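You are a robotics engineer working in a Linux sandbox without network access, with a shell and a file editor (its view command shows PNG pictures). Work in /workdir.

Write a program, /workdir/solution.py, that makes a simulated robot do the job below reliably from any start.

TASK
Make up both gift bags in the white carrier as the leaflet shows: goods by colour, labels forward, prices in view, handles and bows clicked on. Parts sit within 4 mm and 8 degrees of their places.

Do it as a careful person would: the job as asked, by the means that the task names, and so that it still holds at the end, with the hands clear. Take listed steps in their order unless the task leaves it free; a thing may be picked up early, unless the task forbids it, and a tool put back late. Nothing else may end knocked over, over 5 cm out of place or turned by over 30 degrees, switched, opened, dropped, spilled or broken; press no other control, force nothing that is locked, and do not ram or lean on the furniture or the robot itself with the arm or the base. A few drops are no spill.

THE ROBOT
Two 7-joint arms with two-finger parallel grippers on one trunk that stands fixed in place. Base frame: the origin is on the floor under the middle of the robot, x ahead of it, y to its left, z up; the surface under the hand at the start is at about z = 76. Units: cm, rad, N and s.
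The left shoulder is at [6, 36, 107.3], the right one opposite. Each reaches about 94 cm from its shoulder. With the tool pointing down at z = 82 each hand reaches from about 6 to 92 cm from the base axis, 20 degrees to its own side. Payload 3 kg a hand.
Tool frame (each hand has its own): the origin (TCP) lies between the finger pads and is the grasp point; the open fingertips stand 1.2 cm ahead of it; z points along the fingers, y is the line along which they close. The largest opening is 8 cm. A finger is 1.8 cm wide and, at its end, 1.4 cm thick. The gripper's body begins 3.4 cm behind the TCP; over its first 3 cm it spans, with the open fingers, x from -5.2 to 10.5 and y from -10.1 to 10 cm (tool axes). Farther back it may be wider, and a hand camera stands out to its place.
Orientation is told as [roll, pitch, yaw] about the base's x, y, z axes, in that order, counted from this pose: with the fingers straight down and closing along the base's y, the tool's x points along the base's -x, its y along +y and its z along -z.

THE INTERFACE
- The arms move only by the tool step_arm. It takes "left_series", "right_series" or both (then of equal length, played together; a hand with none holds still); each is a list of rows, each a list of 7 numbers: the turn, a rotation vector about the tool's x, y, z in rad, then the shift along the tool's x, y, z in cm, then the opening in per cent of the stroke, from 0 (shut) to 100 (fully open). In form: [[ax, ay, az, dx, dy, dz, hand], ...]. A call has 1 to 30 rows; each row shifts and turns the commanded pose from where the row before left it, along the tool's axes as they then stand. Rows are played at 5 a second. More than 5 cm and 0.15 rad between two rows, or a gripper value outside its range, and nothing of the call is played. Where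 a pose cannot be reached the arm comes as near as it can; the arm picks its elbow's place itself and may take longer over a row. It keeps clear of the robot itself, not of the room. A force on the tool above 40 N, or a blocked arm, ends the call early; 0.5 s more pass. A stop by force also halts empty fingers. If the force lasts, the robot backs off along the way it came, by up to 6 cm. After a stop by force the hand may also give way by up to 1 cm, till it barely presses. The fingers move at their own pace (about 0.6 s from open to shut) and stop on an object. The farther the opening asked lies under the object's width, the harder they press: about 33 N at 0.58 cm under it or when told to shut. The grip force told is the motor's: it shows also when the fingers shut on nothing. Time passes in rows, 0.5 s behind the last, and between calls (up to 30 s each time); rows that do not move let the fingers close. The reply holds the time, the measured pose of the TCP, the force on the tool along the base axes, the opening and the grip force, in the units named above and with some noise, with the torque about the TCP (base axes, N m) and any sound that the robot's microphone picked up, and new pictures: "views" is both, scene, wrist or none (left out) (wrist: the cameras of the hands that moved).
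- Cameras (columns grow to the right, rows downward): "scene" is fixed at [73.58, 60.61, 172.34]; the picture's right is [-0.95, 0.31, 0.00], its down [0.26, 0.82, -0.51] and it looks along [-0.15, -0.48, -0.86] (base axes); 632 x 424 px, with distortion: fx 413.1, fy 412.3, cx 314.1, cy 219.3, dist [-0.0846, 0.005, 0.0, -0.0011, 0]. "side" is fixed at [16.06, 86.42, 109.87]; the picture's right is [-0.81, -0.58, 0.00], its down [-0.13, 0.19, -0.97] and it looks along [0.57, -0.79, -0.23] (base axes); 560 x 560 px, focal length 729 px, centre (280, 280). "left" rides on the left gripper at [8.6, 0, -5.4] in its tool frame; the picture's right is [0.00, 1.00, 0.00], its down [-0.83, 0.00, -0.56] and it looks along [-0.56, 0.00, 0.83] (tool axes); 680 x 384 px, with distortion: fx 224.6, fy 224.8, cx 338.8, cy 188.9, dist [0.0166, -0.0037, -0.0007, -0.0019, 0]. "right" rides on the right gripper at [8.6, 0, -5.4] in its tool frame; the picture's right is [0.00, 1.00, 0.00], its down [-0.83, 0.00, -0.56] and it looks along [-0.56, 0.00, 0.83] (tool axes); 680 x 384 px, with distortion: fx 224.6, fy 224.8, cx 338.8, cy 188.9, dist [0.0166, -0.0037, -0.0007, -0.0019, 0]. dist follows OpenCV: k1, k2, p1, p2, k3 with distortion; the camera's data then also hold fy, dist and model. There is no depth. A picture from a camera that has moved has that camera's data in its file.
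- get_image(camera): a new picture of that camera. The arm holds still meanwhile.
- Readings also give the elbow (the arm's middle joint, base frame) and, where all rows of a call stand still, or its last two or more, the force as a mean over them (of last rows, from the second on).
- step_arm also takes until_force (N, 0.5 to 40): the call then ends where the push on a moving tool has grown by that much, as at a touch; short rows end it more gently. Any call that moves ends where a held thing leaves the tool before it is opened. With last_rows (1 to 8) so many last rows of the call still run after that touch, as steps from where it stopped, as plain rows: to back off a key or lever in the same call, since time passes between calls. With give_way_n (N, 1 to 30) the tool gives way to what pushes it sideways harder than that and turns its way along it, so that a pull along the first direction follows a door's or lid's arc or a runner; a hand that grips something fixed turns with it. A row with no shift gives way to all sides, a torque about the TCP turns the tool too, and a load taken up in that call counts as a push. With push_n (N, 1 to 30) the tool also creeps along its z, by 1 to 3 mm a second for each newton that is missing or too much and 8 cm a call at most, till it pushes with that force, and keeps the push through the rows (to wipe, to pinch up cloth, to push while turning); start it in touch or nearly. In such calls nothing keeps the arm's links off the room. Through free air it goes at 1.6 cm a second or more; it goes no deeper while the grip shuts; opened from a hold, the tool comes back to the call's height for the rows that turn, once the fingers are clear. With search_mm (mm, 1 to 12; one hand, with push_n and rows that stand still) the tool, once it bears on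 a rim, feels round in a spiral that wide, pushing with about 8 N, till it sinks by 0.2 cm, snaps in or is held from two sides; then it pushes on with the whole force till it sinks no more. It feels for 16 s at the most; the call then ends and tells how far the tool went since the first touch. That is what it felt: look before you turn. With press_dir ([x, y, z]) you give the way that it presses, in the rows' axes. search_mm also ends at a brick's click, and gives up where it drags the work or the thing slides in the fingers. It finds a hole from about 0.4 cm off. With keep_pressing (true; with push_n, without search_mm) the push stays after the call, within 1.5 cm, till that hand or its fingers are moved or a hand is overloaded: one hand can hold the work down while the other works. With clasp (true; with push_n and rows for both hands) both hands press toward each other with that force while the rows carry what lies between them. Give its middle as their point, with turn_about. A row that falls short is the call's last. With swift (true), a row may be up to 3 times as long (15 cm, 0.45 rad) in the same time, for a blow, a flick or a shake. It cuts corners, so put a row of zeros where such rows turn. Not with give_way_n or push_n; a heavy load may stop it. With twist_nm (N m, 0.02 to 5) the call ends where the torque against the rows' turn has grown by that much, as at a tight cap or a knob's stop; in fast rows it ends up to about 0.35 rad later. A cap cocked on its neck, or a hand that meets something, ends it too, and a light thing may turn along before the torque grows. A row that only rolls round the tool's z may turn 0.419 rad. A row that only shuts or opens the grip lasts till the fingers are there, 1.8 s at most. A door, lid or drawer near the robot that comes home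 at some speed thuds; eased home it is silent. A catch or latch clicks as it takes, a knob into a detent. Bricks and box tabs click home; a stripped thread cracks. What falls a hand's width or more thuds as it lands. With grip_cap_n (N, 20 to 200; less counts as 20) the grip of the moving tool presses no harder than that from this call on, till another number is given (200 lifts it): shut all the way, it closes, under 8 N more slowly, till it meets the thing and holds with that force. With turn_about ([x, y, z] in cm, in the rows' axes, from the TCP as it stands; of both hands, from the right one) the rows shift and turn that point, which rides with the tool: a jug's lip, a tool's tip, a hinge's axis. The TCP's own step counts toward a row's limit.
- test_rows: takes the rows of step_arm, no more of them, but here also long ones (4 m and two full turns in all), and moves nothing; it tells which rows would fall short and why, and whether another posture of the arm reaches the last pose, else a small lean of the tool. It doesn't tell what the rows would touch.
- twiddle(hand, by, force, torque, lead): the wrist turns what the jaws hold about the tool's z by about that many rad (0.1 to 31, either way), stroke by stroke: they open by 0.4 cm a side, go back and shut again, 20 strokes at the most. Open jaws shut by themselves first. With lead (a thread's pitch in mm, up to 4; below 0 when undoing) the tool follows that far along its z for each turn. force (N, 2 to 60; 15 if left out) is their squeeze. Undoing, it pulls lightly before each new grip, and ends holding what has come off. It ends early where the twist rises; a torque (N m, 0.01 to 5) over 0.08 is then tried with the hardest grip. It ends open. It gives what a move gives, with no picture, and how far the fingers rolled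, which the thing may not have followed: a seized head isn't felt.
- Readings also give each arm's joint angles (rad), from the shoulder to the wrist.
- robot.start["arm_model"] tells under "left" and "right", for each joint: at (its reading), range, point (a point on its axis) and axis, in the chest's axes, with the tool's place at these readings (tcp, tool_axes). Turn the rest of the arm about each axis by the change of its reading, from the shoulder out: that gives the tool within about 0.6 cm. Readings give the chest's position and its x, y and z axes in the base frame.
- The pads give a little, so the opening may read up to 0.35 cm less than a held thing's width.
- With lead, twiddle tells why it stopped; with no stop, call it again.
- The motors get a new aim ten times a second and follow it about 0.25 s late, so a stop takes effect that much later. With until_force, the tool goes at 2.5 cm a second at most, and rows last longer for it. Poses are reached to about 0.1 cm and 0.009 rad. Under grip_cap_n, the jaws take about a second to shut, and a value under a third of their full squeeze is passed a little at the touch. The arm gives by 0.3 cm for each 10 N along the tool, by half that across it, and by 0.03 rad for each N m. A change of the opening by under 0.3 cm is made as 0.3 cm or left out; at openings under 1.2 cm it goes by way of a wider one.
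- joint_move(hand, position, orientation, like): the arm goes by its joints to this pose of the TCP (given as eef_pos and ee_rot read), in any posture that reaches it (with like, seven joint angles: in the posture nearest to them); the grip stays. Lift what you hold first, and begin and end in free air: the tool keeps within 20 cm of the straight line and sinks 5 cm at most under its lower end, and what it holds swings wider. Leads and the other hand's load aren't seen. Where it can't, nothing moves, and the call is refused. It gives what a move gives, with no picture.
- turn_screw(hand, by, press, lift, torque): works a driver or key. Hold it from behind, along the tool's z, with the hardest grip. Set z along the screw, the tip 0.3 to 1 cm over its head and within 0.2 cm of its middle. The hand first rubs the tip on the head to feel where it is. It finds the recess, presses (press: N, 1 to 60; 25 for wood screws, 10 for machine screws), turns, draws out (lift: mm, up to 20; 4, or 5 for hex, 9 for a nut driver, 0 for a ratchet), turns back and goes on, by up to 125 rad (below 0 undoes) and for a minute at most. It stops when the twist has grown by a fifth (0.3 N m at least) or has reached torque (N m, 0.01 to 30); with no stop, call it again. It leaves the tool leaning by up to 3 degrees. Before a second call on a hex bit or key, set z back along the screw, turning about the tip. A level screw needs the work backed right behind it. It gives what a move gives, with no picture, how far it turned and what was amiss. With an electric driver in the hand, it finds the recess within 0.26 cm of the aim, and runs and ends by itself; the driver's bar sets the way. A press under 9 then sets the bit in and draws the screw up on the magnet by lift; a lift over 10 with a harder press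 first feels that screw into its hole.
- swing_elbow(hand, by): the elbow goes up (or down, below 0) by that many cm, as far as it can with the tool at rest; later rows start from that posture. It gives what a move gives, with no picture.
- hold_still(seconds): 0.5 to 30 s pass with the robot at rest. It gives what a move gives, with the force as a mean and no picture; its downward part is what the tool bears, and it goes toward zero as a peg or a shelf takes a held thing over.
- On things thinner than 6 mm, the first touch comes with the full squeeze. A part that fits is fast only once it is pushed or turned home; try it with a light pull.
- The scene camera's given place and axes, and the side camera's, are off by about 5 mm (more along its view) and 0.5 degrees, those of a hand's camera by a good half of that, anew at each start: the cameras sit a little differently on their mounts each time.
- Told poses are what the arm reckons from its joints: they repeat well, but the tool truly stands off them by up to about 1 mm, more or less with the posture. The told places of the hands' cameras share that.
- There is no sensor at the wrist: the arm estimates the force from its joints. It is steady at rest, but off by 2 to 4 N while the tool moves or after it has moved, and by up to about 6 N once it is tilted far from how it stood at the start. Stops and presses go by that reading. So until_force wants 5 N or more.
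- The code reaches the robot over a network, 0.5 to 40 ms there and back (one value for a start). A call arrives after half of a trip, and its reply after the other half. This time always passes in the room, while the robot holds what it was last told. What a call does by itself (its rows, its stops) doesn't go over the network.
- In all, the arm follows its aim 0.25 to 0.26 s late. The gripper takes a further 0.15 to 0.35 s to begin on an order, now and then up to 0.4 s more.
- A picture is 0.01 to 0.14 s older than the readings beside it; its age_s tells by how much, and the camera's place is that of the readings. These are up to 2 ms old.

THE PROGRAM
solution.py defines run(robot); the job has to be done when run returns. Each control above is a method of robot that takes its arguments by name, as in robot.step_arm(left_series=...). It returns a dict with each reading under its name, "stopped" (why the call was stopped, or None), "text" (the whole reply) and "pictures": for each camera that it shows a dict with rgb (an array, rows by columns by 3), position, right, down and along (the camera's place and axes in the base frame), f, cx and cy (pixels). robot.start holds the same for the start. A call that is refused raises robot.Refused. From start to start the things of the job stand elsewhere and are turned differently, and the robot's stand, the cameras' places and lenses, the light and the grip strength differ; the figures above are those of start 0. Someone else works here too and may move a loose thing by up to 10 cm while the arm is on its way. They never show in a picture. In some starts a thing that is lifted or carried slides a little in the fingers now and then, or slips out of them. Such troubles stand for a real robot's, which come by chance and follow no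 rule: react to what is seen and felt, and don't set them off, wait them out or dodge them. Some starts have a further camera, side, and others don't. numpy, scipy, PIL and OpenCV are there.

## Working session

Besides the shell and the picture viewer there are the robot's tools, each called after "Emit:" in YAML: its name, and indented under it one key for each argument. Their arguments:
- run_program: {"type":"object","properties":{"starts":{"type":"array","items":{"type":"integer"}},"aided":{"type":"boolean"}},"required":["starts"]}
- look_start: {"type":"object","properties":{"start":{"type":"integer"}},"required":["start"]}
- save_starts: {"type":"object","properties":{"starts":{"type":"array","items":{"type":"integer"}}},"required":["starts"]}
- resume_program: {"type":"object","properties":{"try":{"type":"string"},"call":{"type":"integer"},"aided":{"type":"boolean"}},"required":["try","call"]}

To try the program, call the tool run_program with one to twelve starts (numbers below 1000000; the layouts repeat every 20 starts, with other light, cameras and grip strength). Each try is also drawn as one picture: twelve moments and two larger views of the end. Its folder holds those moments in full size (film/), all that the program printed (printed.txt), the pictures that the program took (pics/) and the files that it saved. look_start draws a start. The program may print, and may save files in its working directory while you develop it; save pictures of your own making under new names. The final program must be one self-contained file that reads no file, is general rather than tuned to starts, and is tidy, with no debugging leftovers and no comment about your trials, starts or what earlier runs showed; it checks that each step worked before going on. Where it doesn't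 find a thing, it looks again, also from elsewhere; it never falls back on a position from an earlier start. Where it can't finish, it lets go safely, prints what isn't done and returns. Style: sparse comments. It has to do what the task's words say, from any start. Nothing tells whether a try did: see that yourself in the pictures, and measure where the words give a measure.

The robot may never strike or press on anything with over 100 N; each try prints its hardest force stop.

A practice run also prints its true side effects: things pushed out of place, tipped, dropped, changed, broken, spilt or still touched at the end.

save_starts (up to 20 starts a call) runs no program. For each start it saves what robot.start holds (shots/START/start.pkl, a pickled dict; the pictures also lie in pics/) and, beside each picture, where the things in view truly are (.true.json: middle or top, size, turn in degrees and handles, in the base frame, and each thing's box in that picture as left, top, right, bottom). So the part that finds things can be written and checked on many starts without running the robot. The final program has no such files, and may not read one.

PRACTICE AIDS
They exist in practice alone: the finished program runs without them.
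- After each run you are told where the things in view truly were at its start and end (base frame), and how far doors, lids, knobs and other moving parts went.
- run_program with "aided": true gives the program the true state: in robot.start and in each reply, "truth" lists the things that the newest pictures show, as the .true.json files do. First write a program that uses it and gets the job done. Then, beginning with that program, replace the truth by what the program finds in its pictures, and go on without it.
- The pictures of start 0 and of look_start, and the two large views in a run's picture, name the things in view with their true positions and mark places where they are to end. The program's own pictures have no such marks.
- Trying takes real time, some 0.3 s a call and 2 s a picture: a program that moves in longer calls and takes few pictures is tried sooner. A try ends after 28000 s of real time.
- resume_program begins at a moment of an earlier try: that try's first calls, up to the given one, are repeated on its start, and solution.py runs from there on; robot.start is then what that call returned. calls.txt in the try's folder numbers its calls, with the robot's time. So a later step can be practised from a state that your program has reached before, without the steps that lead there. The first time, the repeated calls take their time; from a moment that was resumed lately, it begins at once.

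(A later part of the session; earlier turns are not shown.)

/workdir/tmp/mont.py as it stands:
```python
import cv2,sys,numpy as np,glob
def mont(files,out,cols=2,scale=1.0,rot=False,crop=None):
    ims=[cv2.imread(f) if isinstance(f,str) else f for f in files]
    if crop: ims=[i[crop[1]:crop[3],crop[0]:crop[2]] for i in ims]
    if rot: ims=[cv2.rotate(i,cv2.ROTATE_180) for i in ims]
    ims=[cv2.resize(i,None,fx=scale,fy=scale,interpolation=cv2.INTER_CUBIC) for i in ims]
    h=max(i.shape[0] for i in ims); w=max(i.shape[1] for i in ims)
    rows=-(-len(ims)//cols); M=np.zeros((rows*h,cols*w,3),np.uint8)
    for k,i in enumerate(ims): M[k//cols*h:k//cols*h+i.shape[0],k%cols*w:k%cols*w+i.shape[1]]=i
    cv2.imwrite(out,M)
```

```bash
cd /workdir && cat src/h_plan.py
```

```text
# ---------------------------------------------------------------- ways to hold each part

# What a grasp is good for: to seat the part, to carry it and hand it over, or only to lay it elsewhere.
SEATS, CARRIES, SHIFTS = range(3)
# The tool's frame in the part's, the width held, the opening to come with, a cost and the use.
Grasp = namedtuple("Grasp", "frame width opening cost use")
STANDOFF = 6.0
BOTTLES = ("gel", "mist")


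def pinches(centre, closing, approach, tilts, width, opening, cost=0.0, use=SEATS, back=0.0):
    """Both ways round, and tilted about the line along which the fingers close."""
    found = []
    for tilt, side in itertools.product(tilts, (1, -1)):
        y, z = side * unit(closing), spin(unit(closing) * np.radians(tilt)) @ unit(approach)
        T = frame(np.array(centre) - back * z, np.array([np.cross(y, z), y, z]).T)
        found.append(Grasp(T, width, opening, cost + (tilt / 50) ** 2, use))
    return found


def fan(limit, step=15):
    return np.arange(-limit, limit + 1, step)


def cap_pinches(height, width):
    return [g for a in range(0, 180, 15) for g in pinches((0, 0, height), turn(EZ, a)[:3, 0], -EZ, fan(60), width, width + 2.2)]


def nips(skin, centre):
    """Pinches on a flat part from either face, wherever two of its edges lie about parallel."""
    found = []
    for angle, side, lean, tilt in itertools.product(range(0, 180, 12), (90, -90), fan(15), fan(30)):
        R = (turn(EY, angle) @ turn(EX, side + lean) @ turn(EY, tilt))[:3, :3]
        local = (skin - centre) @ R
        for aside, back in itertools.product(np.arange(-4.2, 4.3, 0.7), (0.2, 0.8)):
            tcp = aside * turn(EY, angle)[:3, 0] @ R - back * EZ
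            beyond = np.maximum(np.abs(local[:, 0] - tcp[0]) - 0.9, local[:, 2] - tcp[2] - 1.2)
            inner, outer = local[beyond < -0.3, 1], local[beyond < 0.3, 1]
            if len(inner) > 20 and 1.5 < np.ptp(outer) < min(np.ptp(inner) + 0.55, 7.05):
                tcp[1] = (outer.min() + outer.max()) / 2
                cost = 2 * (np.ptp(outer) - np.ptp(inner)) + back / 2 + abs(aside) / 6 + (lean / 25) ** 2 + (tilt / 50) ** 2
                found += [Grasp(frame(centre + R @ tcp, R) @ turn(EZ, flip), np.ptp(inner), min(8, np.ptp(outer) + 1.2), cost, SHIFTS)
                          for flip in (0, 180)]
    return found


@lru_cache(None)
def grasps(kind):
    found, shape = [], SHAPES[kind]
    if kind == "tote":
        for s in (-1, 1):
            for y, z in ((-2.2, 8.6), (2.2, 8.6), (2.2, 7.2)):
                found += pinches((s * 6.3, y, z), EX, -EZ, fan(45), 0.3, 2.2, z - 6.9)
        for y, z in ((-5.2, 8.6), (5.2, 8.6), (5.2, 7.2)):
            found += pinches((0, y, z), EY, -EZ, fan(45), 0.3, 2.2, z - 7.2)
    elif kind == "flag":
        for z in (7.4, 8.2):
            found += pinches((0, 0, z), EX, -EZ, fan(60, 7.5), 4.2, 6.0, 1.5 * (z - 7.4))
            found += pinches((0, 0, z), EY, -EZ, fan(90), 0.2, 2.0, 1.5 * (z - 7.4))
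        found += pinches((0, 0, 3.8), EY, EZ, (-90, -60, 60, 90), 0.2, 2.0, use=CARRIES)
    elif kind == "pouf":
        for z in (5.7, 6.1, 6.9):
            found += pinches((0, 0, z), EY, -EZ, fan(45), 3.8, 5.4, 2 * (z - 5.7), back=0.9)
        for roll, side, back in itertools.product(fan(24, 12), (EY, -EY), (0.2, 0.9)):
            found += pinches((0, 0, 4.5), turn(EY, roll)[:3, 0], side, fan(60, 10), 7, 8, 1 + back + abs(roll) / 15, CARRIES, back)
        for roll, lean, back in itertools.product(range(0, 360, 20), (0, -22, 22), (1.6, 2.8)):
            T = shift(0, 0, 4.5) @ turn(EY, roll) @ shift(0, 0, -back) @ turn(EX, lean)
            found += pinches(T[:3, 3], T[:3, 1], T[:3, 2], [0], 4, 5.4 + abs(lean) / 20, back + abs(lean) / 15, CARRIES)
    elif kind == "gel":
        found += cap_pinches(15.4, 3.6)
        for s, z in itertools.product((-1, 1), (6, 8, 10)):
            found += pinches((0, 0, z), EX, (0, s, -0.27), fan(30), 6.6, 8, 1, CARRIES, 0.4)
    elif kind == "mist":
        found += cap_pinches(16.9, 3.1)
        for a, z, (use, back) in itertools.product(fan(35, 5), (5.5, 7.5, 9.5), ((CARRIES, 0.5), (SHIFTS, 1.1), (SHIFTS, 1.6))):
            across, toward = turn(EZ, a)[:3, :2].T
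            found += pinches((0, 0, z), across, -toward, fan(30), 4.5, 5.9, back + abs(z - 7.5) / 4 + abs(a) / 50, use, back)
    elif kind == "handle":
        found += pinches((0, 0, 16.1), EY, -EZ, fan(60, 7.5), 0.5, 2.4, back=-0.3)
        for s in (-1, 1):
            found += pinches((s * 5.78, 0, 14.78), EY, (-s, 0, -1), fan(45), 0.5, 2.4, 0.2, CARRIES)
            found += pinches((s * 7.1, 0, 10), EY, -s * EX, fan(45), 0.5, 2.4, 0.5, CARRIES)
            for (centre, closing), back in itertools.product((((0, 0, 16.1), EZ), ((7.1, 0, 10), EX), ((-7.1, 0, 10), EX)), (0, 1)):
                found += pinches(centre, closing, s * EY, fan(45 * (1 - back)), 0.5, 2.4, 0.5 + 2 * back, CARRIES, back)
    elif kind == "bow":
        found += pinches((0, 0, 4.6), EY, -EZ, fan(90), 3.8, 5.4, back=0.9)
        for s in (-1, 1):
            found += pinches((s * 2.2, 0, 4), EY, -s * EX, fan(30), 3.0, 5.4, 0.5, CARRIES, 0.3)
            for back in (0, 0.5, 1.0):
                found += pinches((0, 0, 0.15), EX, (0, s, 0.4), fan(40, 10), 1.8, 3.2, 0.3 + back, CARRIES, back)
        found += nips(np.vstack([solid.skin(0.15) for solid in (*shape.solids[:3], RIBBON.solids[0])]), np.array([0, 0, 4.0]))
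    return [g for g in found if fingers(round(g.opening, 1)).clearance(g.frame, shape.skin) > 0.1
            and PALM.clearance(g.frame, shape.skin) > 0.15]


def holds(options, pose, rise, space, slack=0.0):
    """For each grasp, the cost to one arm of holding the part at this pose and lifting it; infinite if it can't."""
    hand, cost = space.arm.name, np.full(len(options), np.inf)
    tools = pose @ np.array([g.frame for g in options]).reshape(-1, 4, 4)
    index = np.nonzero((np.linalg.norm(tools[:, :3, 3] - 20.7 * tools[:, :3, 2] - SHOULDER[hand], axis=1) < 81)
                       & (tools[:, 2, 2] < 0.3))[0]
    if not len(index):
        return cost
    tools, margin = tools[index], 0.08 - 0.06 * slack
    solved = [postures(hand, T, margin) for T in (shift(0, 0, rise) @ tools, tools @ shift(0, 0, -STANDOFF))]
    solved.append(solve_arm(hand, tools, solved[1][0], 12, margin))
    ok = np.all([met & (space.arm_room(q) > 0.5 - slack) for q, met in solved], 0)
    least = np.max([strain(q) for q, _ in solved], 0) + [options[i].cost for i in index]
    rough = 0
    for n in np.nonzero(ok)[0][np.argsort(least[ok])]:
        grasp, T = options[index[n]], tools[n]
        if grasp.use == SHIFTS and rough > 20:
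            continue
        ways = [T @ shift(0, 0, -d) for d in (0, 3, STANDOFF)] + [moved(T, (0, 0, f * rise)) for f in (0.5, 1)]
        tips = space.least(fingers(round(grasp.opening, 1)), [T @ shift(0, 0, -d) for d in (0, 2, 4)], 0.12 - 0.3 * slack)
        palm = tips and space.least(PALM, ways, 0.5 - 0.4 * slack)
        if palm:
            cost[index[n]] = least[n] + 0.15 / (tips + 0.12) + 0.8 / (palm + 0.5)
            rough += grasp.use == SHIFTS
    return cost


def passable(given, taken, slack=0.0):
    """Whether one hand can come to a grasp, and the other leave its own, without the two touching."""
    if SHIFTS in (given.use, taken.use) or given.frame[:3, 2] @ taken.frame[:3, 2] > 0.3 or apart(given.frame, taken.frame)[0] < 2:
        return False
    for fixed, moving in ((given, taken), (taken, given)):
        tips, palm = (apply(fixed.frame, s.skin) for s in (fingers(round(fixed.width, 1)), PALM))
        for T in (moving.frame, moving.frame @ shift(0, 0, -2), moving.frame @ shift(0, 0, -STANDOFF)):
            if min(PALM.clearance(T, np.vstack([tips, palm])), fingers(moving.opening).clearance(T, palm)) < 1 - 0.4 * slack or \
                    min(fingers(round(w, 1)).clearance(T, tips) for w in (moving.opening, moving.width)) < 0.45 - 0.3 * slack:
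                return False
    return True


# ---------------------------------------------------------------- planning a part's way to its seat

# Where each part sits in its host; how high it is lifted from the table, and how high above its seat it is lined up.
SEAT = {"flag": shift(4.42, -4.4, 4.5), "pouf": shift(-1.9, -2.68, 4.5), "gel": shift(-2.62, 2.6, 0.45),
        "mist": shift(3.66, 2.6, 0.45), "handle": shift(0, 0, 6.6), "bow": shift(0, 0, 15.2)}
POCKETS = shift(-8.75, 0, 0.95), shift(8.75, 0, 0.95)
LIFT = {"tote": 3, "flag": 3, "pouf": 3.5, "gel": 2.5, "mist": 2.5, "handle": 5.5, "bow": 3}
HOVER = {"tote": 4.2, "flag": 6.2, "pouf": 6.4, "gel": 12, "mist": 12, "handle": 9.3, "bow": 3.8}
# How far each part may be tipped forward to stay put on the table.
AT_REST = {"tote": (0,), "pouf": (0, 85, -85), "gel": (0, 90, -90), "mist": (0, 90), "bow": (82, -82)}

# What to do next with a part held so: "seat" it, "rest" it at a pose, or "pass" it at a pose to the other hand's grasp.
Step = namedtuple("Step", "cost arm grasp action pose taken slack", defaults=(None, None, 0.0))


def lift_of(part):
    return (HOVER if part.host else LIFT)[part.kind]


def cheapest(costs, count):
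    return [i for i in np.argsort(costs)[:count] if np.isfinite(costs[i])]


class Plan:
    """The cheapest way to bring a part to its goal: directly, by way of the table, or from hand to hand.

    With no goal, the part is only to be put down, upright if it can stand.
    """

    def __init__(self, rig, part, goal, shunned, slack):
        self.rig, self.part, self.goal, self.slack, self.options = rig, part, goal, slack, list(grasps(part.kind))
        self.spaces, self.count = [rig.space(arm, part, alone=True) for arm in rig.arms], len(self.options)
        self.fits = lru_cache(None)(lambda i, j: passable(self.options[i], self.options[j], slack * (i == self.count)))
        if part.holder:
            self.options.append(part.holder.grasp._replace(frame=inv(part.holder.grip)))
        self.uses = np.array([[g.use for g in self.options]] * 2)
        self.penalty = np.array([[2.0 * sum(a is arm and g is grasp for a, g in shunned) for grasp in self.options] for arm in rig.arms])
        if part.holder:
            self.penalty[1 - rig.arms.index(part.holder), -1] = np.inf
            self.now = np.where(np.arange(len(self.options)) == self.count, self.penalty, np.inf)
        else:
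            fit_for = np.where(self.uses == SEATS, part.pose[2, 2] > 0.7, not standing(part.pose)) | (part.kind not in BOTTLES)
            self.now = self.holds(part.pose, lift_of(part), fit_for) + self.penalty
        seating = (self.uses == SEATS) & np.isfinite(self.penalty)
        self.last = np.where(seating, 0, np.inf) if goal is None else self.holds(goal, HOVER[part.kind], seating)

    def holds(self, pose, rise, wanted):
        cost = np.full(wanted.shape, np.inf)
        for row, space, wish in zip(cost, self.spaces, wanted):
            index = np.nonzero(wish)[0]
            for slack, index in ((self.slack, index[index < self.count]), (1, index[index >= self.count])):
                row[index] = holds([self.options[i] for i in index], pose, rise, space, slack)
        return cost

    def step(self, costs, extra, *action):
        k, i = np.unravel_index(costs.argmin(), costs.shape)
        return Step(costs[k, i] + extra, self.rig.arms[k], self.options[i], *action)

    def best(self):
        step = self.step(self.now + self.last, np.inf if self.goal is None else 0, "seat")
        self.last[:, self.count:] = np.inf
        if np.isinf(step.cost) or step.cost > 6 and not self.part.holder:
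            if self.goal is not None and self.part.kind in ("flag", "pouf", "handle", "bow"):
                step = min([step, *self.passes()], key=lambda s: s.cost)
            if step.cost > 12 or step.action == "seat":
                step = min([step, *self.rests()], key=lambda s: s.cost)
        return step if np.isfinite(step.cost) else None

    def onward(self):
        """What is left to do, for each grasp by which the part might be picked up lying."""
        cost = np.full(self.last.shape, np.inf)
        for k, i in np.argwhere(self.uses[:, :self.count] == CARRIES):
            erects = self.part.kind == "pouf" and self.options[i].frame[2, 2] < -0.6
            if erects or self.part.kind in BOTTLES or self.goal is None:
                cost[k, i] = 6
            else:
                cost[k, i] = next((3 + self.last[1 - k, j] for j in cheapest(self.last[1 - k], 8) if self.fits(i, j)), np.inf)
        return cost

    def rests(self):
        kind, steps = self.part.kind, []
        for tip in AT_REST.get(kind, ()) if np.isfinite(self.now).any() else ():
            onward, leeway = self.onward() if tip else self.last, shift(0, 0, 0.6 * (kind == "bow"))
            for poses in free_places(self.rig, self.part, tip, self.spaces[0], 0 if self.goal is not None else self.part.middle[1]):
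                for pose in poses:
                    put = self.now + self.holds(leeway @ pose, LIFT[kind], np.isfinite(self.now))
                    if np.isfinite(put).any():
                        after = (self.holds(pose, LIFT[kind], np.isfinite(onward)) + onward).min()
                        steps.append(self.step(put, 3 + after, "rest", pose))
                if any(s.cost < self.now.min() + onward.min() + 8 for s in steps):
                    return steps
        return steps

    def passes(self):
        options, ways, now = self.options, [], np.where(self.uses == SHIFTS, np.inf, self.now)
        first, last = ([cheapest(row, 14) for row in costs] for costs in (now, self.last + self.penalty))
        for k in (0, 1):
            ways += [(now[k, i] + self.last[1 - k, j] + self.penalty[1 - k, j] + 3, k, i, j) for i in first[k] for j in last[1 - k]]
            ways += [(now[k, i] + self.last[k, j] + options[m].cost + self.penalty[1 - k, m] + 7, k, i, m, j)
                     for i in first[k] for j in last[k] for m in np.nonzero(self.uses[k, :self.count] != SHIFTS)[0]]
        meet = lru_cache(None)(lambda k, i, j: self.meeting(k, options[i], options[j]))
        for cost, k, *chain in sorted(ways):
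            pairs = list(zip(chain, chain[1:]))
            if all(self.fits(*pair) for pair in pairs) and all(meet((k + n) % 2, *pair) is not None for n, pair in enumerate(pairs)):
                return [Step(cost, self.rig.arms[k], options[chain[0]], "pass", meet(k, *pairs[0]), options[chain[1]], self.slack)]
            if meet.cache_info().currsize > 25:
                break
        return []

    def meeting(self, k, given, taken):
        """A pose of the part in free air at which both arms hold it with ease."""
        turns = Rotation.random(500, random_state=1).as_matrix()
        ways = turns @ np.array([given.frame[:3, 2], taken.frame[:3, 2]])[::1 - 2 * k].T
        turns = turns[np.argsort(ways[:, 1, 0] - ways[:, 1, 1] + 0.6 * ways[:, 2].sum(1) - 0.6 * ways[:, 0].sum(1))[:90]]
        middle = (given.frame[:3, 3] + taken.frame[:3, 3]) / 2
        for place in ((self.rig.brink + 6, 0, 101), (self.rig.brink + 6, 0, 108), (52, 0, 108)):
            poses = np.array([frame(place - R @ middle, R) for R in turns])
            cost, balls = np.zeros(len(poses)), []
            sides = ((self.spaces[k], given), (self.spaces[1 - k], taken))
            for space, grasp in sides:
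                (q, ok), (away, also) = (postures(space.arm.name, poses @ grasp.frame @ shift(0, 0, -d), 0.08) for d in (0, STANDOFF))
                cost += np.where(ok & also & (space.arm_room(q) > 2), np.maximum(strain(q), strain(away)), np.inf)
                balls.append(links(space.arm.name, q)[1])
            cost[np.linalg.norm(balls[0][:, :, None] - balls[1][:, None], axis=3).min((1, 2)) < 2 * Space.BALL + 6] = np.inf
            for i in cheapest(cost, None):
                if all(space.hand_room(poses[i] @ grasp.frame @ shift(0, 0, -d), grasp.opening) > 2
                       for space, grasp in sides for d in (0, STANDOFF)) and self.spaces[0].room(poses[i], self.part.shape) > 2:
                    return poses[i]
        return None


def plan(rig, part, goal, shunned=()):
    """The next step for a part, with less and less room to spare if there is no other way; or None."""
    return next(filter(None, (Plan(rig, part, goal, shunned, slack).best() for slack in (0, 0.6, 1))), None)


def ground(rig, points):
    """The height of the bare cloth or board at points of the table top; nan where there is neither."""
    bare, seen = np.zeros((2, len(points)))
    for view in rig.overview:
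        shown = view.shows(points) & (unit(view.pose[:3, 3] - points)[:, 2] > 0.8)
        bare, seen = bare + shown * (sample(view.pale, view.project(points)[:, None])[:, 0] > 0.6), seen + shown
    heights = np.where(bare > 0.6 * seen, TABLE, np.nan)
    for stand in rig.known():
        if stand.kind in ("tray", "board"):
            heights[(np.abs(apply(inv(stand.pose), points)[:, :2]) < stand.shape.high[:2]).all(1)] = TABLE + 0.8
    return heights


def free_places(rig, part, tip, space, side):
    """For a few places with room for a part that is tipped so, the handiest first: the poses it can have there."""
    shape, corner = SHAPES[part.kind], np.array([36, -66, TABLE])
    tipped = turn(EX, tip) @ frame(-shape.middle)
    tipped = shift(0, 0, -apply(tipped, shape.corners)[:, 2].min()) @ tipped
    heights = ground(rig, corner + np.c_[np.argwhere(np.ones((60, 133))), np.zeros(60 * 133)]).reshape(60, 133)
    places = np.array([(x, y, TABLE) for x in np.arange(50, 80, 2.0) for y in np.arange(-50, 51, 2.0)])
    room = space.tree.query(places + (0, 0, 4.5))[0]
    cost = np.abs(places[:, 1] - side) / 10 + np.abs(places[:, 0] - 62) / 10 + 3 / np.clip(room - 3.5, 0.1, 6)
    foot, done = apply(tipped, shape.skin[::5]) * (1, 1, 0), []
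    foot += 1.5 * unit(foot)
    for place in places[np.argsort(cost)]:
        if len(done) < 6 and all(np.linalg.norm(place - other) > 8 for other in done):
            poses = []
            for yaw in range(-180, 180, 30):
                under = heights[tuple(np.round(apply(upright(*place, yaw), foot) - corner).astype(int).T[:2])]
                if np.ptp(under) == 0 and space.room(upright(*place[:2], under[0] + 1.2, yaw) @ tipped, shape) > 1:
                    poses.append(upright(*place[:2], under[0], yaw) @ tipped)
            if len(poses) > (1 if shape.radius > 9 else 3):
                done.append(place)
                yield poses
```

```bash
cd /workdir && cat src/k_work.py src/m_main.py
```

```text
# ---------------------------------------------------------------- handling the parts

# How high above its seat a part meets the rim that it has to pass.
ENTRY = {"tote": 1.45, "flag": 2.5, "pouf": 2.5, "gel": 9.05, "mist": 9.05, "handle": 2.55, "bow": 1.2}
CLICKING = ("handle", "bow")
SETBACKS = 4


class Astray(Trouble):
    """A thing is not where it was thought to be."""

    def __init__(self, thing, what):
        super().__init__(f"the {thing.name} {what}")
        self.thing = thing


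def grips(arm, grasp):
    least = 0.3 if grasp.use == SHIFTS else 0.45 * grasp.width - 0.03
    return least < arm.width < grasp.width + 0.8


def sidesteps(kind):
    """The small changes of place to try in turn for a part that sticks; the first and the last are none."""
    along, across = ([frame(s * 0.17 * axis) for s in (1, -1)] for axis in (EX, EY))
    about = [turn(EZ, s * (1.3 if kind in ("tote", "handle") else 4)) for s in (1, -1)]
    return [np.eye(4), *across, *(about if kind == "bow" else along), *(across if kind == "bow" else about), np.eye(4)]


class Job:
    def __init__(self, rig):
        self.rig, self.shunned, self.redone, self.trusted, self.inspected = rig, [], [], None, None

    def measure(self, views, *things, spreads=None):
        return measure(things, views, self.rig.known(*things), spreads)

    def expect(self, views, *things, spreads=None):
        """Measures things that must be there. One that was just found anew, or shows dimly in a hand, is trusted once."""
        trusted, self.trusted = self.trusted, None
        for thing in self.measure(views, *things, spreads=spreads):
            if thing is not trusted:
                self.trusted = thing if thing.holder and thing.clarity > 0.75 else None
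                raise Astray(thing, "is not where it was")

    def look(self, thing, points, count, distance, views=()):
        """More pictures of a thing, by the nearer free hand if it can take them."""
        rig, found = self.rig, []
        for arm in sorted(rig.arms, key=lambda arm: -arm.side * thing.middle[1]):
            if len(found) < max(2, count - 1) and not arm.load:
                if not arm.other.load:
                    rig.clear(arm)
                found += glances(rig, arm, points, [thing], count - len(found), distance, from_above, [*views, *found])
        return [*views, *found]

    def seek(self, thing):
        """Looks for a thing round where it was last; if it has gone from there, all over the table."""
        rig, line = self.rig, [thing]
        if thing.pose is None:
            found = find(thing, circuit(rig, 2), rig.known(), fallen=True)
        else:
            while line[0].host:
                line.insert(0, line[0].host)
            rig.withdraw()
            with rig.wary([lathe([(13, 0), (13, thing.shape.high[2])], BULK, 12)], shift(*thing.middle[:2], TABLE)):
                before, views = line[0].pose, self.look(line[0], ring(*thing.middle[:2], TABLE + 4, 7, 12), 5, 26)
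            found = not any(t.adrift or self.measure(views, t) for t in line) and within(line[0], before, 1.5, 180)
            found = found or audit(rig, views + circuit(rig), thing)
            if thing.host and not within(thing, thing.host.pose @ thing.seat, 0.8, 8):
                thing.placed = False
        if not found:
            thing.lodge(None)
            thing.pose, thing.adrift = None, False
            raise Trouble(f"the {thing.name} was not found")
        self.trusted = thing

    def inspect(self, part):
        """Finds a part's pose anew from close by, for those that can lie in ways that look alike from afar."""
        before, views = part.pose, self.look(part, dots(part), 5, 2.4 * part.shape.radius)
        others = self.rig.known(part)
        lead = refined(part, before, views, others, spread_for(part, before)).score - SURE[part.kind] - 0.05
        if not find(part, views, others, max(lead, 0)) or not within(part, before, 4, 181):
            part.put(before)
            self.expect(views, part)
        self.inspected = part.pose

    def take(self, arm, part, grasp):
        """Shuts the hand on a part that it stands off from."""
        rig, goal = self.rig, part.pose @ grasp.frame
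        for away, speed, force in ((STANDOFF - 1.5, 6, None), (1.5, 2.5, 7), (0, 1.5, 6)):
            # The force reading is rough, so a touch counts only if it comes twice.
            target = goal @ shift(0, 0, -away)
            if all(apart(arm.pose, target)[0] > 0.4 and rig.creep(arm, target, speed, until_force=force) for _ in range(2)):
                break
        if apart(arm.pose, goal)[0] < 0.4:
            rig.set_jaws(arm, 0)
            if grips(arm, grasp):
                part.lodge(None)
                arm.load, arm.grasp, part.holder = part, grasp, arm
                part.put(part.pose)
                part.squash(arm.width / grasp.width)
                return
        self.shunned.append((arm, grasp))
        rig.set_jaws(arm, grasp.opening)
        rig.slide(arm, goal @ shift(0, 0, -STANDOFF), 6)
        raise Astray(part, "could not be taken")

    def let_go(self, arm):
        arm.disown()
        self.rig.set_jaws(arm, arm.grasp.opening)
        self.rig.slide(arm, arm.aim @ shift(0, 0, -STANDOFF), 6)

    def still_held(self, arm):
        part = arm.load
        if part and not grips(arm, arm.grasp):
            part.adrift = True
            self.let_go(arm)
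            raise Astray(part, "slipped out of the hand")

    def stand_off(self, arm, part, grasp):
        arm.opening = grasp.opening
        if not self.rig.reach(arm, part.pose @ grasp.frame @ shift(0, 0, -STANDOFF)):
            self.shunned.append((arm, grasp))
            raise Trouble(f"no free way for the {arm.name} hand")

    def fetch(self, part, step):
        rig, arm, lift = self.rig, step.arm, lift_of(part)
        rig.clear(arm)
        self.stand_off(arm, part, step.grasp)
        self.expect([rig.shoot(arm)], part, spreads=[GLANCED])
        part.origin = part.pose
        self.take(arm, part, step.grasp)
        rig.must(rig.slide(arm, moved(arm.aim, (0, 0, lift)), 5))
        self.still_held(arm)

    def carry(self, part, pose):
        arm = part.holder
        self.rig.clear(arm)
        self.rig.must(not self.rig.reach(arm, pose @ inv(arm.grip)) and f"no free way for the {part.name}")
        self.still_held(arm)

    def watch(self, part, host=None, drop=0):
        """Measures a held part by pictures from both hands; tells whether it is held much as was thought."""
        rig, arm, before = self.rig, part.holder, part.pose
        things, count, wish = [part, host] if host else [part], 2, from_aside
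        points = np.vstack([dots(part)] + [dots(t, t.shape.high[2] - 3) for t in things[1:]])
        subjects, aiming = things, host and part.kind == "bow"
        if aiming:
            points, subjects, count = apply(part.pose, ring(0, 0, 0.6, 1.2, 16)), [host], 3
            wish = lambda ways: 2 * from_aside(ways) + 1.5 * (ways @ host.pose[:3, 1]) ** 2
        elif part.kind in BOTTLES:
            wish = lambda ways: from_aside(ways) + 1.2 * ways @ part.pose[:3, 1]
        sweep = [Thing("hand", None, moved(arm.pose, (0, 0, -f * drop)), PALM) for f in (0.5, 1)]
        views = [rig.shoot(arm)]
        views += glances(rig, arm.other, points, subjects, count, 17, wish, views, sweep)
        self.still_held(arm)
        if not part.faced:
            self.measure(views, part)
            orient(part, views, rig.known(part))
        self.expect(views, *things)
        if aiming:
            sharpen(part, host, views, rig.known(*things))
        return within(part, before, 1.5, 10)

    def rest(self, part, pose, careful=True):
        rig, arm, lift = self.rig, part.holder, LIFT[part.kind]
        self.carry(part, moved(pose, (0, 0, lift)))
        careful = careful and standing(pose)
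        if careful and not self.watch(part, drop=lift):
            return
        any(rig.creep(arm, moved(pose, (0, 0, height)) @ inv(arm.grip), speed, until_force=6)
            for height, speed in ((lift - 0.5, 2.5), (1, 2.5), (-1, 1)))
        self.let_go(arm)
        part.put(moved(pose, (part.pose - pose)[:3, 3] * (1, 1, 0)))
        if careful:
            self.expect([rig.shoot(a) for a in rig.arms], part)

    def hand_over(self, part, step):
        rig, giver, taker = self.rig, part.holder, part.holder.other
        self.carry(part, step.pose)
        if self.watch(part) and passable(giver.grasp._replace(frame=inv(giver.grip)), step.taken, step.slack):
            self.stand_off(taker, part, step.taken)
            self.still_held(giver)
            self.expect([rig.shoot(a) for a in rig.arms], part, spreads=[GLANCED])
            self.take(taker, part, step.taken)
            self.let_go(giver)
            self.still_held(taker)

    def lower(self, part, goal):
        """Lets a part down over the goal till it touches; returns how high above the goal that is."""
        rig, arm, entry = self.rig, part.holder, ENTRY[part.kind]
        height = lambda: part.pose[2, 3] - goal[2, 3]
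        for level, speed in ((height(), 2.5), (entry + 1.2, 2.5), (entry + 0.3, 1.5), (entry - 0.8, 1), (0.7, 2.5), (-1, 1)):
            for _ in range(4):
                stop = level < height() + 0.3 and rig.creep(arm, moved(goal, (0, 0, level)) @ inv(arm.grip), speed, until_force=6)
                if not rig.fell_short(stop):
                    break
            if stop:
                break
        self.still_held(arm)
        return height()

    def press(self, part, clicks):
        """Presses a part home, harder each time; tells whether it has clicked or else withstands a light pull."""
        rig, arm = self.rig, part.holder
        for force in (13, 21, 31):
            if rig.clicks == clicks:
                rig.slide(arm, moved(arm.aim, (0, 0, -0.4 - force / 12)), 0.8, until_force=force)
        if rig.clicks > clicks:
            return True
        home, loads = arm.pose, []
        for height in (0.1, 1):
            rig.slide(arm, moved(home, (0, 0, height)), 1, still=3)
            loads.append(arm.force[2])
        rig.slide(arm, home, 1, until_force=12)
        return loads[1] < min(loads[0], 0) - 3.5

    def insert(self, part, goal):
        """Lets a lined-up part down into its seat, and presses it home if it is to click; tells whether it went."""
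        rig, arm, clicks, least = self.rig, part.holder, self.rig.clicks, np.inf
        for sidestep in sidesteps(part.kind):
            if np.isfinite(least):
                rig.must(rig.slide(arm, moved(arm.aim, (0, 0, 0.8)), 2.5))
            height = self.lower(part, goal @ sidestep)
            if height < 0.45 or rig.clicks > clicks:
                break
            if height < least - 0.12:
                least, goal = height, goal @ sidestep
        if part.kind in CLICKING:
            return rig.clicks > clicks or -0.7 < height < 0.95 and self.press(part, clicks)
        return -0.7 < height < 0.45

    def seat(self, part, host, seat):
        rig, arm, hover, before = self.rig, part.holder, HOVER[part.kind], host.pose
        self.carry(part, moved(host.pose @ seat, (0, 0, hover)))
        steady = self.watch(part, host, hover)
        host.put(levelled(host.pose))
        if not within(host, before, 0.7, 5):
            host.put(before)
            raise Astray(host, "has moved")
        if steady and not part.faced:
            part.put(part.pose @ turn(EZ, 120 if part.kind == "mist" else 180))
        elif steady:
            goal = host.pose @ seat
            rig.must(rig.creep(arm, moved(goal, (0, 0, hover)) @ inv(arm.grip)))
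            if not self.insert(part, goal):
                rig.slide(arm, moved(arm.aim, (0, 0, hover - part.pose[2, 3] + goal[2, 3])), 4)
                raise Trouble(f"the {part.name} did not go in")
            self.let_go(arm)
            if not self.verify(part, host, seat, part.kind in CLICKING):
                raise Astray(part, "is not in its seat")

    def dropped_in(self, part, host, seat, clicked):
        """Looks whether a part that slipped out over its seat has dropped into it."""
        goal = host.pose @ seat
        if np.linalg.norm((part.pose - goal)[:2, 3]) > 1.5:
            return False
        part.put(goal)
        if part.kind in BOTTLES:
            orient(part, self.look(part, dots(part), 4, 20), self.rig.known(part))
        part.adrift = not self.verify(part, host, seat, clicked)
        if part.adrift or part.kind in CLICKING and not clicked:
            part.lodge(*(None, None) if part.adrift else (host, seat))
        return not part.adrift

    def verify(self, part, host, seat, fast):
        """Tells whether a part is in its seat. If it isn't fast there, and sits askew, it is to be set anew, twice at most."""
        part.lodge(host, seat)
        views, left, stood = [self.rig.shoot(a) for a in self.rig.arms], part.pose, host.pose
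        for closer in (False, True):
            if closer:
                host.put(stood)
                part.put(left)
                views = self.look(part, dots(part, part.shape.middle[2]), 3, 17, views)
            lost = part in self.measure(views, part, host, spreads=(RELEASED, None))
            host.put(levelled(host.pose))
            part.placed = fast or not lost and within(part, host.pose @ seat, 0.3 if part.kind == "pouf" else 0.7, 6)
            part.askew = not part.placed
            if part.placed:
                return True
        part.placed = self.redone.count(part) > 1 and not lost
        self.redone.append(part)
        return not lost

    def advance(self, part, host, seat):
        """Plans a part's way anew, and does the first step of it."""
        vague = part.kind == "bow" or not part.faced or not standing(part.pose)
        if vague and not (part.holder or part.host) and part.pose is not self.inspected:
            self.inspect(part)
        step = plan(self.rig, part, host and host.pose @ seat, self.shunned)
        if step is None:
            raise Astray(part, "cannot be handled as it is")
        if not part.holder:
            self.fetch(part, step)
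        elif step.action == "rest":
            self.rest(part, step.pose)
        elif step.action == "pass":
            self.hand_over(part, step)
        else:
            self.seat(part, host, seat)

    def install(self, part, host=None, seat=None):
        """Works a part into its seat or, with no host, onto its foot."""
        self.shunned, astray, setbacks, clicks = [], part if part.pose is None or part.adrift else None, 0, self.rig.clicks
        for _ in range(25):
            try:
                if part.holder and setbacks:
                    self.rig.play(part.holder, [], 3)
                    self.still_held(part.holder)
                if astray is part and host and part.adrift and self.dropped_in(part, host, seat, self.rig.clicks > clicks):
                    astray = None
                if astray and not astray.holder:
                    self.seek(astray)
                astray = None
                if part.placed if host else not part.holder and standing(part.pose):
                    return
                if host and host.kind != "carrier" and not host.placed:
                    break
                self.advance(part, host, seat)
            except Trouble as trouble:
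                print(trouble)
                astray, setbacks = getattr(trouble, "thing", None), setbacks + 1
                if part.pose is None or host and host.pose is None or setbacks > SETBACKS:
                    break
        if part.holder:
            self.put_down(part)

    def put_down(self, part):
        """Frees the hand: at a bare place, or where the part came from, or else on whatever lies below."""
        rig, arm, step = self.rig, part.holder, plan(self.rig, part, None)
        with suppress(Trouble):
            self.rest(part, step.pose if step else part.origin, careful=False)
        if arm.load:
            for _ in range(2):
                rig.slide(arm, moved(arm.aim, (0, 0, TABLE - dots(part)[:, 2].min() - 1)), 2.5, until_force=6)
            self.let_go(arm)
        part.adrift = True


# ---------------------------------------------------------------- the job

Task = namedtuple("Task", "stage parts host seat")


def tasks(rig, named):
    """What the leaflet shows, in its order: for each seat the parts that will do, and the thing that it is in."""
    left, right = colours_shown(named["leaflet"], rig.overview)
    found = [Task(1, [named[f"{colour} tote"]], named["carrier"], pocket)
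             for colour, pocket in ((right, POCKETS[1]), (left, POCKETS[0]))]
    order = [(2, kind, colour) for colour in (right, left) for kind in ("flag", "pouf")]
    order += [(stage, kind, colour) for stage, kind in ((3, "gel"), (3, "mist"), (4, "handle"), (5, "bow"))
              for colour in (left, right)]
    for stage, kind, colour in order:
        parts = [t for t in rig.things if t.kind == kind and t.colour in (None, colour)]
        found.append(Task(stage, parts, named[f"{colour} {'handle' if kind == 'bow' else 'tote'}"], SEAT[kind]))
    return found


def is_done(task):
    return any(part.host is task.host and part.placed for part in task.parts)


def is_ready(task):
    return task.host.pose is not None and (task.host.placed or task.stage == 1)


def handiest(rig, task):
    def cost(part):
        step = part.pose is not None and plan(rig, part, task.host.pose @ task.seat)
        return step.cost if step else np.inf
    free = [part for part in task.parts if part.host is task.host] or [part for part in task.parts if not part.placed]
    return min(free, key=cost) if len(free) > 1 else free[0]


def work(rig, todo):
    job, tries = Job(rig), np.zeros(len(todo))
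    # A lying bottle is stood up first, while the bags are not yet in the way.
    for bottle in rig.known():
        if bottle.kind in BOTTLES and not standing(bottle.pose):
            job.install(bottle)
    while True:
        due = [i for i, task in enumerate(todo) if tries[i] < 2 and is_ready(task) and not is_done(task)]
        if not due:
            return
        i = min(due, key=lambda i: (todo[i].stage, tries[i]))
        tries[i] += 1
        job.install(handiest(rig, todo[i]), todo[i].host, todo[i].seat)


def run(robot):
    rig, todo = Rig(robot), []
    try:
        take_stock(rig)
        named = {t.name: t for t in rig.things}
        rig.must(named["leaflet"].pose is None and "the leaflet was not found")
        todo = tasks(rig, named)
        work(rig, todo)
    except Trouble as trouble:
        print(trouble)
    with suppress(Trouble):
        rig.withdraw()
    undone = [f"{task.parts[0].name} onto {task.host.name}" for task in todo if not is_done(task)]
    undone += [f"the {thing.name} sits askew" for thing in rig.things if thing.placed and thing.askew]
    print("Both bags are made up." if todo and not undone else "Not done: " + (", ".join(undone) or "both bags"))
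```

```bash
cd /workdir && cat src/g_motion.py
```

```text
# ---------------------------------------------------------------- moving the arms

class Trouble(Exception):
    """A step did not go as meant."""


class Arm:
    def __init__(self, name):
        self.name, self.side, self.lens = name, 1 if name == "left" else -1, Lens()
        self.home = upright(40, 44 * self.side, 112, 0) @ DOWN
        self.opening = 8.0
        self.aim = self.pose = self.joints = self.width = self.force = self.other = None
        self.load = self.grip = self.grasp = None

    def disown(self):
        if self.load.holder is self:
            self.load.squash(1)
            self.load.holder = None
        self.load = None

    def bodies(self):
        return [(fingers(round(self.width, 1)), self.pose), (PALM, self.pose)]


def links(hand, q):
    """Tool frames, and the centres of balls that fill the arm behind the hand."""
    T, points, axes = chain(hand, q)
    elbow, wrist, across = points[:, 3], points[:, 5], axes[:, 5]
    balls = [wrist + t * (elbow - wrist) + s * 6 * (1 - t) * across for t in (0, 0.2, 0.4) for s in (-1, 0, 1)]
    balls += [wrist + t * (elbow - wrist) for t in (0.6, 0.8, 1)] + [(wrist + T[:, :3, 3] - 20.7 * T[:, :3, 2]) / 2]
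    return T, np.stack(balls, 1)


def bulk_of(hand, q):
    """Centres of balls that fill a whole arm, down to its foot."""
    shoulder, elbow = chain(hand, q[None])[1][0, [0, 3]]
    foot = shoulder + (2, -2 * np.sign(shoulder[1]), -32)
    return np.vstack([links(hand, q[None])[1][0], np.linspace(shoulder, elbow, 5)[1:-1], np.linspace(foot, foot + 32 * EZ, 6)])


def strain(q):
    """How awkward postures are: near a joint's end, or with the forearm rolled far."""
    near = np.clip(0.5 - np.minimum(q - JOINT_LOW, JOINT_HIGH - q), 0, None)
    return 10 * (near ** 2).sum(-1) + 0.25 * q[..., 4] ** 2 + 0.3 * q[..., 2] ** 2


class Space:
    """All that one arm has to keep clear of, as points."""
    BALL = 6.5

    def __init__(self, things, arm, other=None):
        """The other arm is given as its tool frame, posture and opening."""
        self.arm, clouds = arm, [apply(t.pose, t.shape.skin) for t in things]
        self.balls = None
        if other:
            clouds += [apply(other[0], shape.skin) for shape in (PALM, fingers(round(other[2], 1)))]
            self.balls = bulk_of(arm.other.name, other[1])
        self.points = np.vstack(clouds)
        self.tree = cKDTree(self.points)

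    def near(self, T, shape):
        return self.points[self.tree.query_ball_point(apply(T, shape.middle), shape.radius + 2, return_sorted=False)]

    def room(self, T, shape):
        """The clearance of a body, up to 3 cm."""
        room = min(shape.clearance(T, self.near(T, shape)), apply(T, shape.corners)[:, 2].min() - TABLE)
        if self.balls is not None:
            room = min(room, shape.clearance(T, self.balls, self.BALL + 4) - self.BALL - 1)
        return room

    def least(self, shape, frames, need):
        """What a body has to spare, beyond the clearance needed, at the tightest of these frames; else zero."""
        spare = np.inf
        for T in frames:
            spare = min(spare, self.room(T, shape) - need)
            if spare <= 0:
                return 0
        return spare

    def ball_room(self, balls):
        room = np.minimum(self.tree.query(balls, distance_upper_bound=self.BALL + 5)[0], balls[..., 2] - TABLE)
        if self.balls is not None:
            room = np.minimum(room, np.linalg.norm(balls[..., None, :] - self.balls, axis=-1).min(-1) - self.BALL - 2)
        return room - self.BALL

    def arm_room(self, q):
        return self.ball_room(links(self.arm.name, q)[1]).min(1)

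    def hand_room(self, T, opening, load=None, sag=0):
        """The clearance of the hand and its load (shape, grip), also if that should slide down by the sag."""
        room = min(self.room(T, PALM), self.room(T, fingers(round(opening, 1))))
        if load:
            room = min(room, self.room(T @ load[1], load[0]))
        if load and sag > 1:
            room = min(room, self.room(shift(0, 0, -sag) @ T @ load[1], load[0]) + 1)
        return room


def pace(frames):
    """The running count of rows that a chain of frames needs."""
    far = np.linalg.norm(np.diff(frames[:, :3, 3], axis=0), axis=1) / 4.0
    wide = np.linalg.norm(rotvec(frames[:-1, :3, :3].transpose(0, 2, 1) @ frames[1:, :3, :3]), axis=1) / 0.125
    return np.r_[0, np.cumsum(np.maximum(far, wide) + 1e-6)]


def eased(rows):
    """Fractions of the way for a move of so many rows, with a gentle start and end."""
    steps = np.ones(int(rows) + 2)
    steps[[0, -1]] = 0.5
    return np.cumsum(steps) / steps.sum()


def between(A, B, fractions):
    turning = rotvec(inv(A) @ B)
    return [frame(A[:3, 3] + f * (B[:3, 3] - A[:3, 3]), A[:3, :3] @ spin(f * turning)) for f in fractions]


def route(arm, goal, posture, space, brink):
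    """Tool frames to the goal along straight legs in joint space that touch nothing, or None."""
    load, opening = arm.load and (arm.load.shape, arm.grip), max(arm.opening, arm.width)
    ends, stances = np.array([arm.aim, goal]), np.array([arm.joints, posture])
    rooms = np.minimum([space.hand_room(T, opening, load) for T in ends], space.arm_room(stances))
    if rooms[1] < -0.3:
        return None
    rooms = np.minimum(rooms, [space.hand_room(T, opening, load) for T in chain(arm.name, stances)[0]])

    def free(q, margin, sag):
        """Whether postures keep the margin; less is asked near the ends."""
        frames = chain(arm.name, q)[0]
        away = frames[:, None, :3, 3] - ends[:, :3, 3]
        need = (np.minimum(rooms, margin / 2) - 0.15 + margin / 10 * np.linalg.norm(away, axis=2)).min(1).clip(None, margin)
        sags = np.linalg.norm(away[..., :2], axis=2).min(1).clip(0, sag)
        return (space.arm_room(q) >= need).all() and all(
            space.hand_room(frames[i], opening, load, sags[i]) >= need[i] for i in np.argsort(np.arange(len(q)) % 4))

    def leg(a, b, margin, sag):
        fine = np.linspace(0, 1, 40)
        rows = pace(chain(arm.name, a + fine[:, None] * (b - a))[0])
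        along = lambda fractions: a + np.interp(fractions * rows[-1], rows, fine)[:, None] * (b - a)
        if free(along(np.linspace(0, 1, int(2 * rows[-1]) + 3)), margin, sag):
            return list(chain(arm.name, along(eased(rows[-1] * 2 / margin)))[0])

    def search(lifts, *spare):
        """The shortest way by postures near the two ends; a load is kept over the table where that can be done."""
        stops = [postures(arm.name, [arm.home])[0][0]]
        for T, q in zip(ends, stances):
            frames = np.array([moved(T, by) for by in (*lifts, -9 * T[:3, 2], -5 * T[:3, 2])])
            stops += list(solve_arm(arm.name, frames, np.tile(q, (len(frames), 1)), 15)[0])
        stops, legs = np.array([*stances, *(q for q in stops if free(q[None], *spare))]), {}
        lengths = np.linalg.norm((stops[:, None] - stops) * (2.5, 2.5, 1, 2, 0.7, 1, 0.7), axis=2) + 0.05
        lengths += bool(load) * np.clip(brink + 4 - chain(arm.name, stops)[0][:, 0, 3], 0, 5)
        for _ in range(400):
            before, way = dijkstra(lengths, indices=0, return_predecessors=True)[1], [1]
            while way[0] > 0:
                way.insert(0, before[way[0]])
            if way[0] < 0:
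                break
            pairs = list(zip(way, way[1:]))
            for i, j in pairs[:1] + pairs[:0:-1]:
                legs[i, j] = legs.get((i, j)) or leg(stops[i], stops[j], *spare)
                if not legs[i, j]:
                    lengths[i, j] = lengths[j, i] = np.inf
                    break
            else:
                return [T for pair in pairs for T in legs[pair]][:-1] + [goal]

    usual = [(0, 0, 6), (0, 0, 14), (-10, 0, 5), (-12, 0, 14), (-22, 8 * arm.side, 22), (0, 0, 19), (0, 0, 24)]
    wider = usual + list(itertools.product((-12, -5, 0), (-8, 0, 8), (3, 10)))
    tries = [(usual, 2.0, 3)] + [(wider, 1.2, 3)] * bool(load) + [(wider, 1.2, 0)]
    return next(filter(None, (search(*terms) for terms in tries)), None)


class Rig:
    """The two arms, their cameras, and the things known to be about them."""
    SHORT = "the pose was not reached"

    def __init__(self, robot):
        self.robot, self.things, self.fences, self.overview, self.clicks = robot, [], [], [], 0
        self.brink = 0.0
        self.left, self.right = self.arms = [Arm(h) for h in HANDS]
        self.left.other, self.right.other = self.right, self.left
        self.read(robot.start)
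        for arm in self.arms:
            arm.aim = arm.pose

    def read(self, reply):
        self.reply = reply
        self.clicks += sum(line.count("click") + line.count("snap") for line in reply["text"].splitlines() if "heard" in line)
        for arm in self.arms:
            R = Rotation.from_euler("xyz", reply[arm.name + "_ee_rot"]).as_matrix() @ DOWN[:3, :3]
            arm.pose, arm.joints = frame(reply[arm.name + "_eef_pos"], R), np.array(reply[arm.name + "_joint angles"])
            arm.width, arm.force = reply[arm.name + "_grip_width"], np.array(reply[arm.name + "_ft_force"])
            if arm.load:
                arm.load.pose = arm.pose @ arm.grip

    def call(self, control, **arguments):
        try:
            self.read(getattr(self.robot, control)(**{k: v for k, v in arguments.items() if v is not None}))
        except self.robot.Refused as refusal:
            raise Trouble(f"the robot refused a move: {refusal}") from None

    def known(self, *but):
        return [t for t in self.things if t.pose is not None and t not in but]

    def space(self, arm, *but, alone=False, also=()):
        other = None if alone else (arm.other.pose, arm.other.joints, arm.other.width)
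        return Space([*self.known(arm.load, *but), *self.fences, *also], arm, other)

    @contextmanager
    def wary(self, solids, pose=np.eye(4)):
        """Keeps the arms out of a space in which anything may stand."""
        self.fences.append(Thing("unknown", None, pose, Shape(solids, step=2.5)))
        try:
            yield
        finally:
            self.fences.pop()

    def play(self, arm, path, still=0, **options):
        """Leads the tool through these frames; returns why it stopped early, or None."""
        frames = [arm.aim]
        for T in path:
            count = int(np.divide(apart(frames[-1], T), (4.8, 8.3)).max()) + 1
            frames += between(frames[-1], T, np.arange(1, count + 1) / count)
        frames += frames[-1:] * still
        rows = [[*rotvec(D), *D[:3, 3], arm.opening / 0.08] for D in (inv(A) @ B for A, B in zip(frames, frames[1:]))]
        for i in range(0, len(rows), 30):
            self.call("step_arm", **{arm.name + "_series": np.array(rows[i:i + 30]).tolist()}, **options)
            arm.aim = frames[min(i + 30, len(rows))]
            far, wide = apart(arm.pose, arm.aim)
            if self.reply["stopped"] or far > 1.5 or wide > 5:
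                arm.aim = arm.pose
                return self.reply["stopped"] or self.SHORT
        return None

    def slide(self, arm, goal, speed=10.0, **options):
        """A straight move at so many cm a second."""
        far, wide = apart(arm.aim, goal)
        return self.play(arm, between(arm.aim, goal, eased(max(5 * far / speed, wide / 6))), **options)

    def creep(self, arm, goal, speed=4.0, **options):
        """A straight move that makes up for how far the tool now stands from its aim."""
        return self.slide(arm, goal @ inv(arm.pose) @ arm.aim, speed, **options)

    def fell_short(self, stop):
        """Whether a move ended for want of reach, and not at a touch."""
        return bool(stop) and "reach" in stop

    def must(self, stop):
        if stop:
            raise Trouble(stop)

    def reach(self, arm, goal, posture=None, still=2):
        """Moves round all that is known, if there is a way; tells whether there was."""
        if np.less(apart(arm.aim, goal), (0.01, 0.1)).all():
            return True
        if np.less(apart(arm.aim, goal), (0.6, 3)).all():
            return not self.slide(arm, goal, 3)
        if posture is None:
            posture = next((q[0] for q, ok in (postures(arm.name, [goal], m) for m in (0.08, 0.02)) if ok[0]), None)
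        for again in (False, True):
            path = posture is not None and route(arm, goal, posture, self.space(arm), self.brink)
            if not path:
                return False
            stop = self.play(arm, path, still)
            if not stop or again or not self.fell_short(stop):
                break
            with suppress(Trouble):
                self.call("swing_elbow", hand=arm.name, by=20)
        self.must(not self.fell_short(stop) and stop)
        return not stop

    def park(self, arm):
        if not self.reach(arm, arm.home, still=0):
            return False
        easy = postures(arm.name, [arm.home])[0][0]
        for share in (1, 0.5, 1):
            if np.abs(arm.joints - easy).max() > 0.7 and not arm.load:
                like = arm.joints + share * (easy - arm.joints)
                with suppress(Trouble):
                    self.call("joint_move", hand=arm.name, position=arm.home[:3, 3].tolist(), orientation=[0, 0, 0],
                              like=like.tolist())
                    arm.aim = arm.pose
        return True

    def clear(self, arm):
        """Sends the other hand home; this one goes first if it is in the way."""
        return self.park(arm.other) or self.park(arm) and self.park(arm.other)

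    def withdraw(self):
        """Sends the empty hands home, in whichever order works."""
        for arm in self.arms * 2:
            if not arm.load:
                self.park(arm)

    def set_jaws(self, arm, opening, **options):
        arm.opening = float(np.clip(opening, 0, 8))
        return self.play(arm, [], 2, **options)

    def shoot(self, arm):
        picture = self.robot.get_image(camera=arm.name)["pictures"][arm.name]
        return View(picture, arm.lens, arm.bodies()[:1] + arm.other.bodies())


def facing(eye, target, roll=0.0, raised=0.0):
    """The tool frame whose camera looks from the eye to the target, seen so many degrees clear of the fingers."""
    along = unit(np.subtract(target, eye))
    right = unit(np.cross(EZ, along))
    return frame(eye, np.array([right, np.cross(along, right), along]).T) @ turn(EZ, roll) @ turn(EX, -raised) @ inv(CAMERA)
```

```bash
cd /workdir && ls runs/029_start184 && cat runs/029_start184/printed.txt && wc -l runs/029_start184/calls.txt && cat tmp/hands.py tmp/pics.py && tail -5 runs/029_start184/calls.txt | cut -c1-250
```

```text
calls.txt
film
film.png
pics
printed.txt
solution.py
the orange bow could not be taken
the orange bow is not where it was
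the orange bow cannot be handled as it is
the orange bow cannot be handled as it is
the orange bow cannot be handled as it is
the orange bow cannot be handled as it is
the orange bow cannot be handled as it is
the orange bow cannot be handled as it is
the orange bow cannot be handled as it is
the orange bow cannot be handled as it is
Not done: orange bow onto orange handle
665 runs/029_start184/calls.txt
import os,json,sys,numpy as np
d='/workdir/runs/'+sys.argv[1]+'/'; calls=[l.split() for l in open(d+'calls.txt')]
gi=[(int(c[0]),c[1]) for c in calls if c[3]=='get_image']
fs=sorted((f for f in os.listdir(d+'pics') if f.endswith('png') and not f.startswith('000')),key=lambda f:int(f.split('_')[0]))
cam=np.eye(4); cam[:3,3]=(8.6,0,-5.4); cam[:3,:3]=np.array([[0,1,0],[-.83,0,-.56],[-.56,0,.83]]).T
for (g,t),f in zip(gi,fs):
    if int(sys.argv[2])<=g<=int(sys.argv[3]):
        j=json.load(open(d+'pics/'+f[:-3]+'json')); T=np.eye(4); T[:3,3]=j['position']; T[:3,:3]=np.array([j['right'],j['down'],j['along']]).T; T=T@np.linalg.inv(cam)
        print(g,t,f[:-4],T[:3,3].round(1),T[:3,2].round(2),T[:3,1].round(2))
import os,sys
exec(open('/workdir/tmp/mont.py').read())
# pics.py RUNDIR fromcall tocall [cols scale step]
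d='/workdir/runs/'+sys.argv[1]+'/'; calls=[l.split() for l in open(d+'calls.txt')]
gi=[(int(c[0]),c[1]) for c in calls if c[3]=='get_image']
fs=sorted((f for f in os.listdir(d+'pics') if f.endswith('png') and not f.startswith('000')),key=lambda f:int(f.split('_')[0]))
a=sys.argv[4:]+[3,0.8,1][len(sys.argv)-4:]; ims=[]
for (g,t),f in list(zip(gi,fs)):
    if int(sys.argv[2])<=g<=int(sys.argv[3]):
        im=cv2.rotate(cv2.imread(d+'pics/'+f),cv2.ROTATE_180); cv2.putText(im,f'{g} {t}s {f}',(10,40),0,0.8,(0,255,0),2); ims.append(im)
ims=ims[::int(a[2])]; print(len(ims)); mont(ims,'/workdir/tmp/m.png',int(a[0]),float(a[1]))
661 1508.5 s step_arm
662 1508.5 s get_image
663 1514.4 s step_arm
664 1514.4 s get_image
665 1518.4 s step_arm
```

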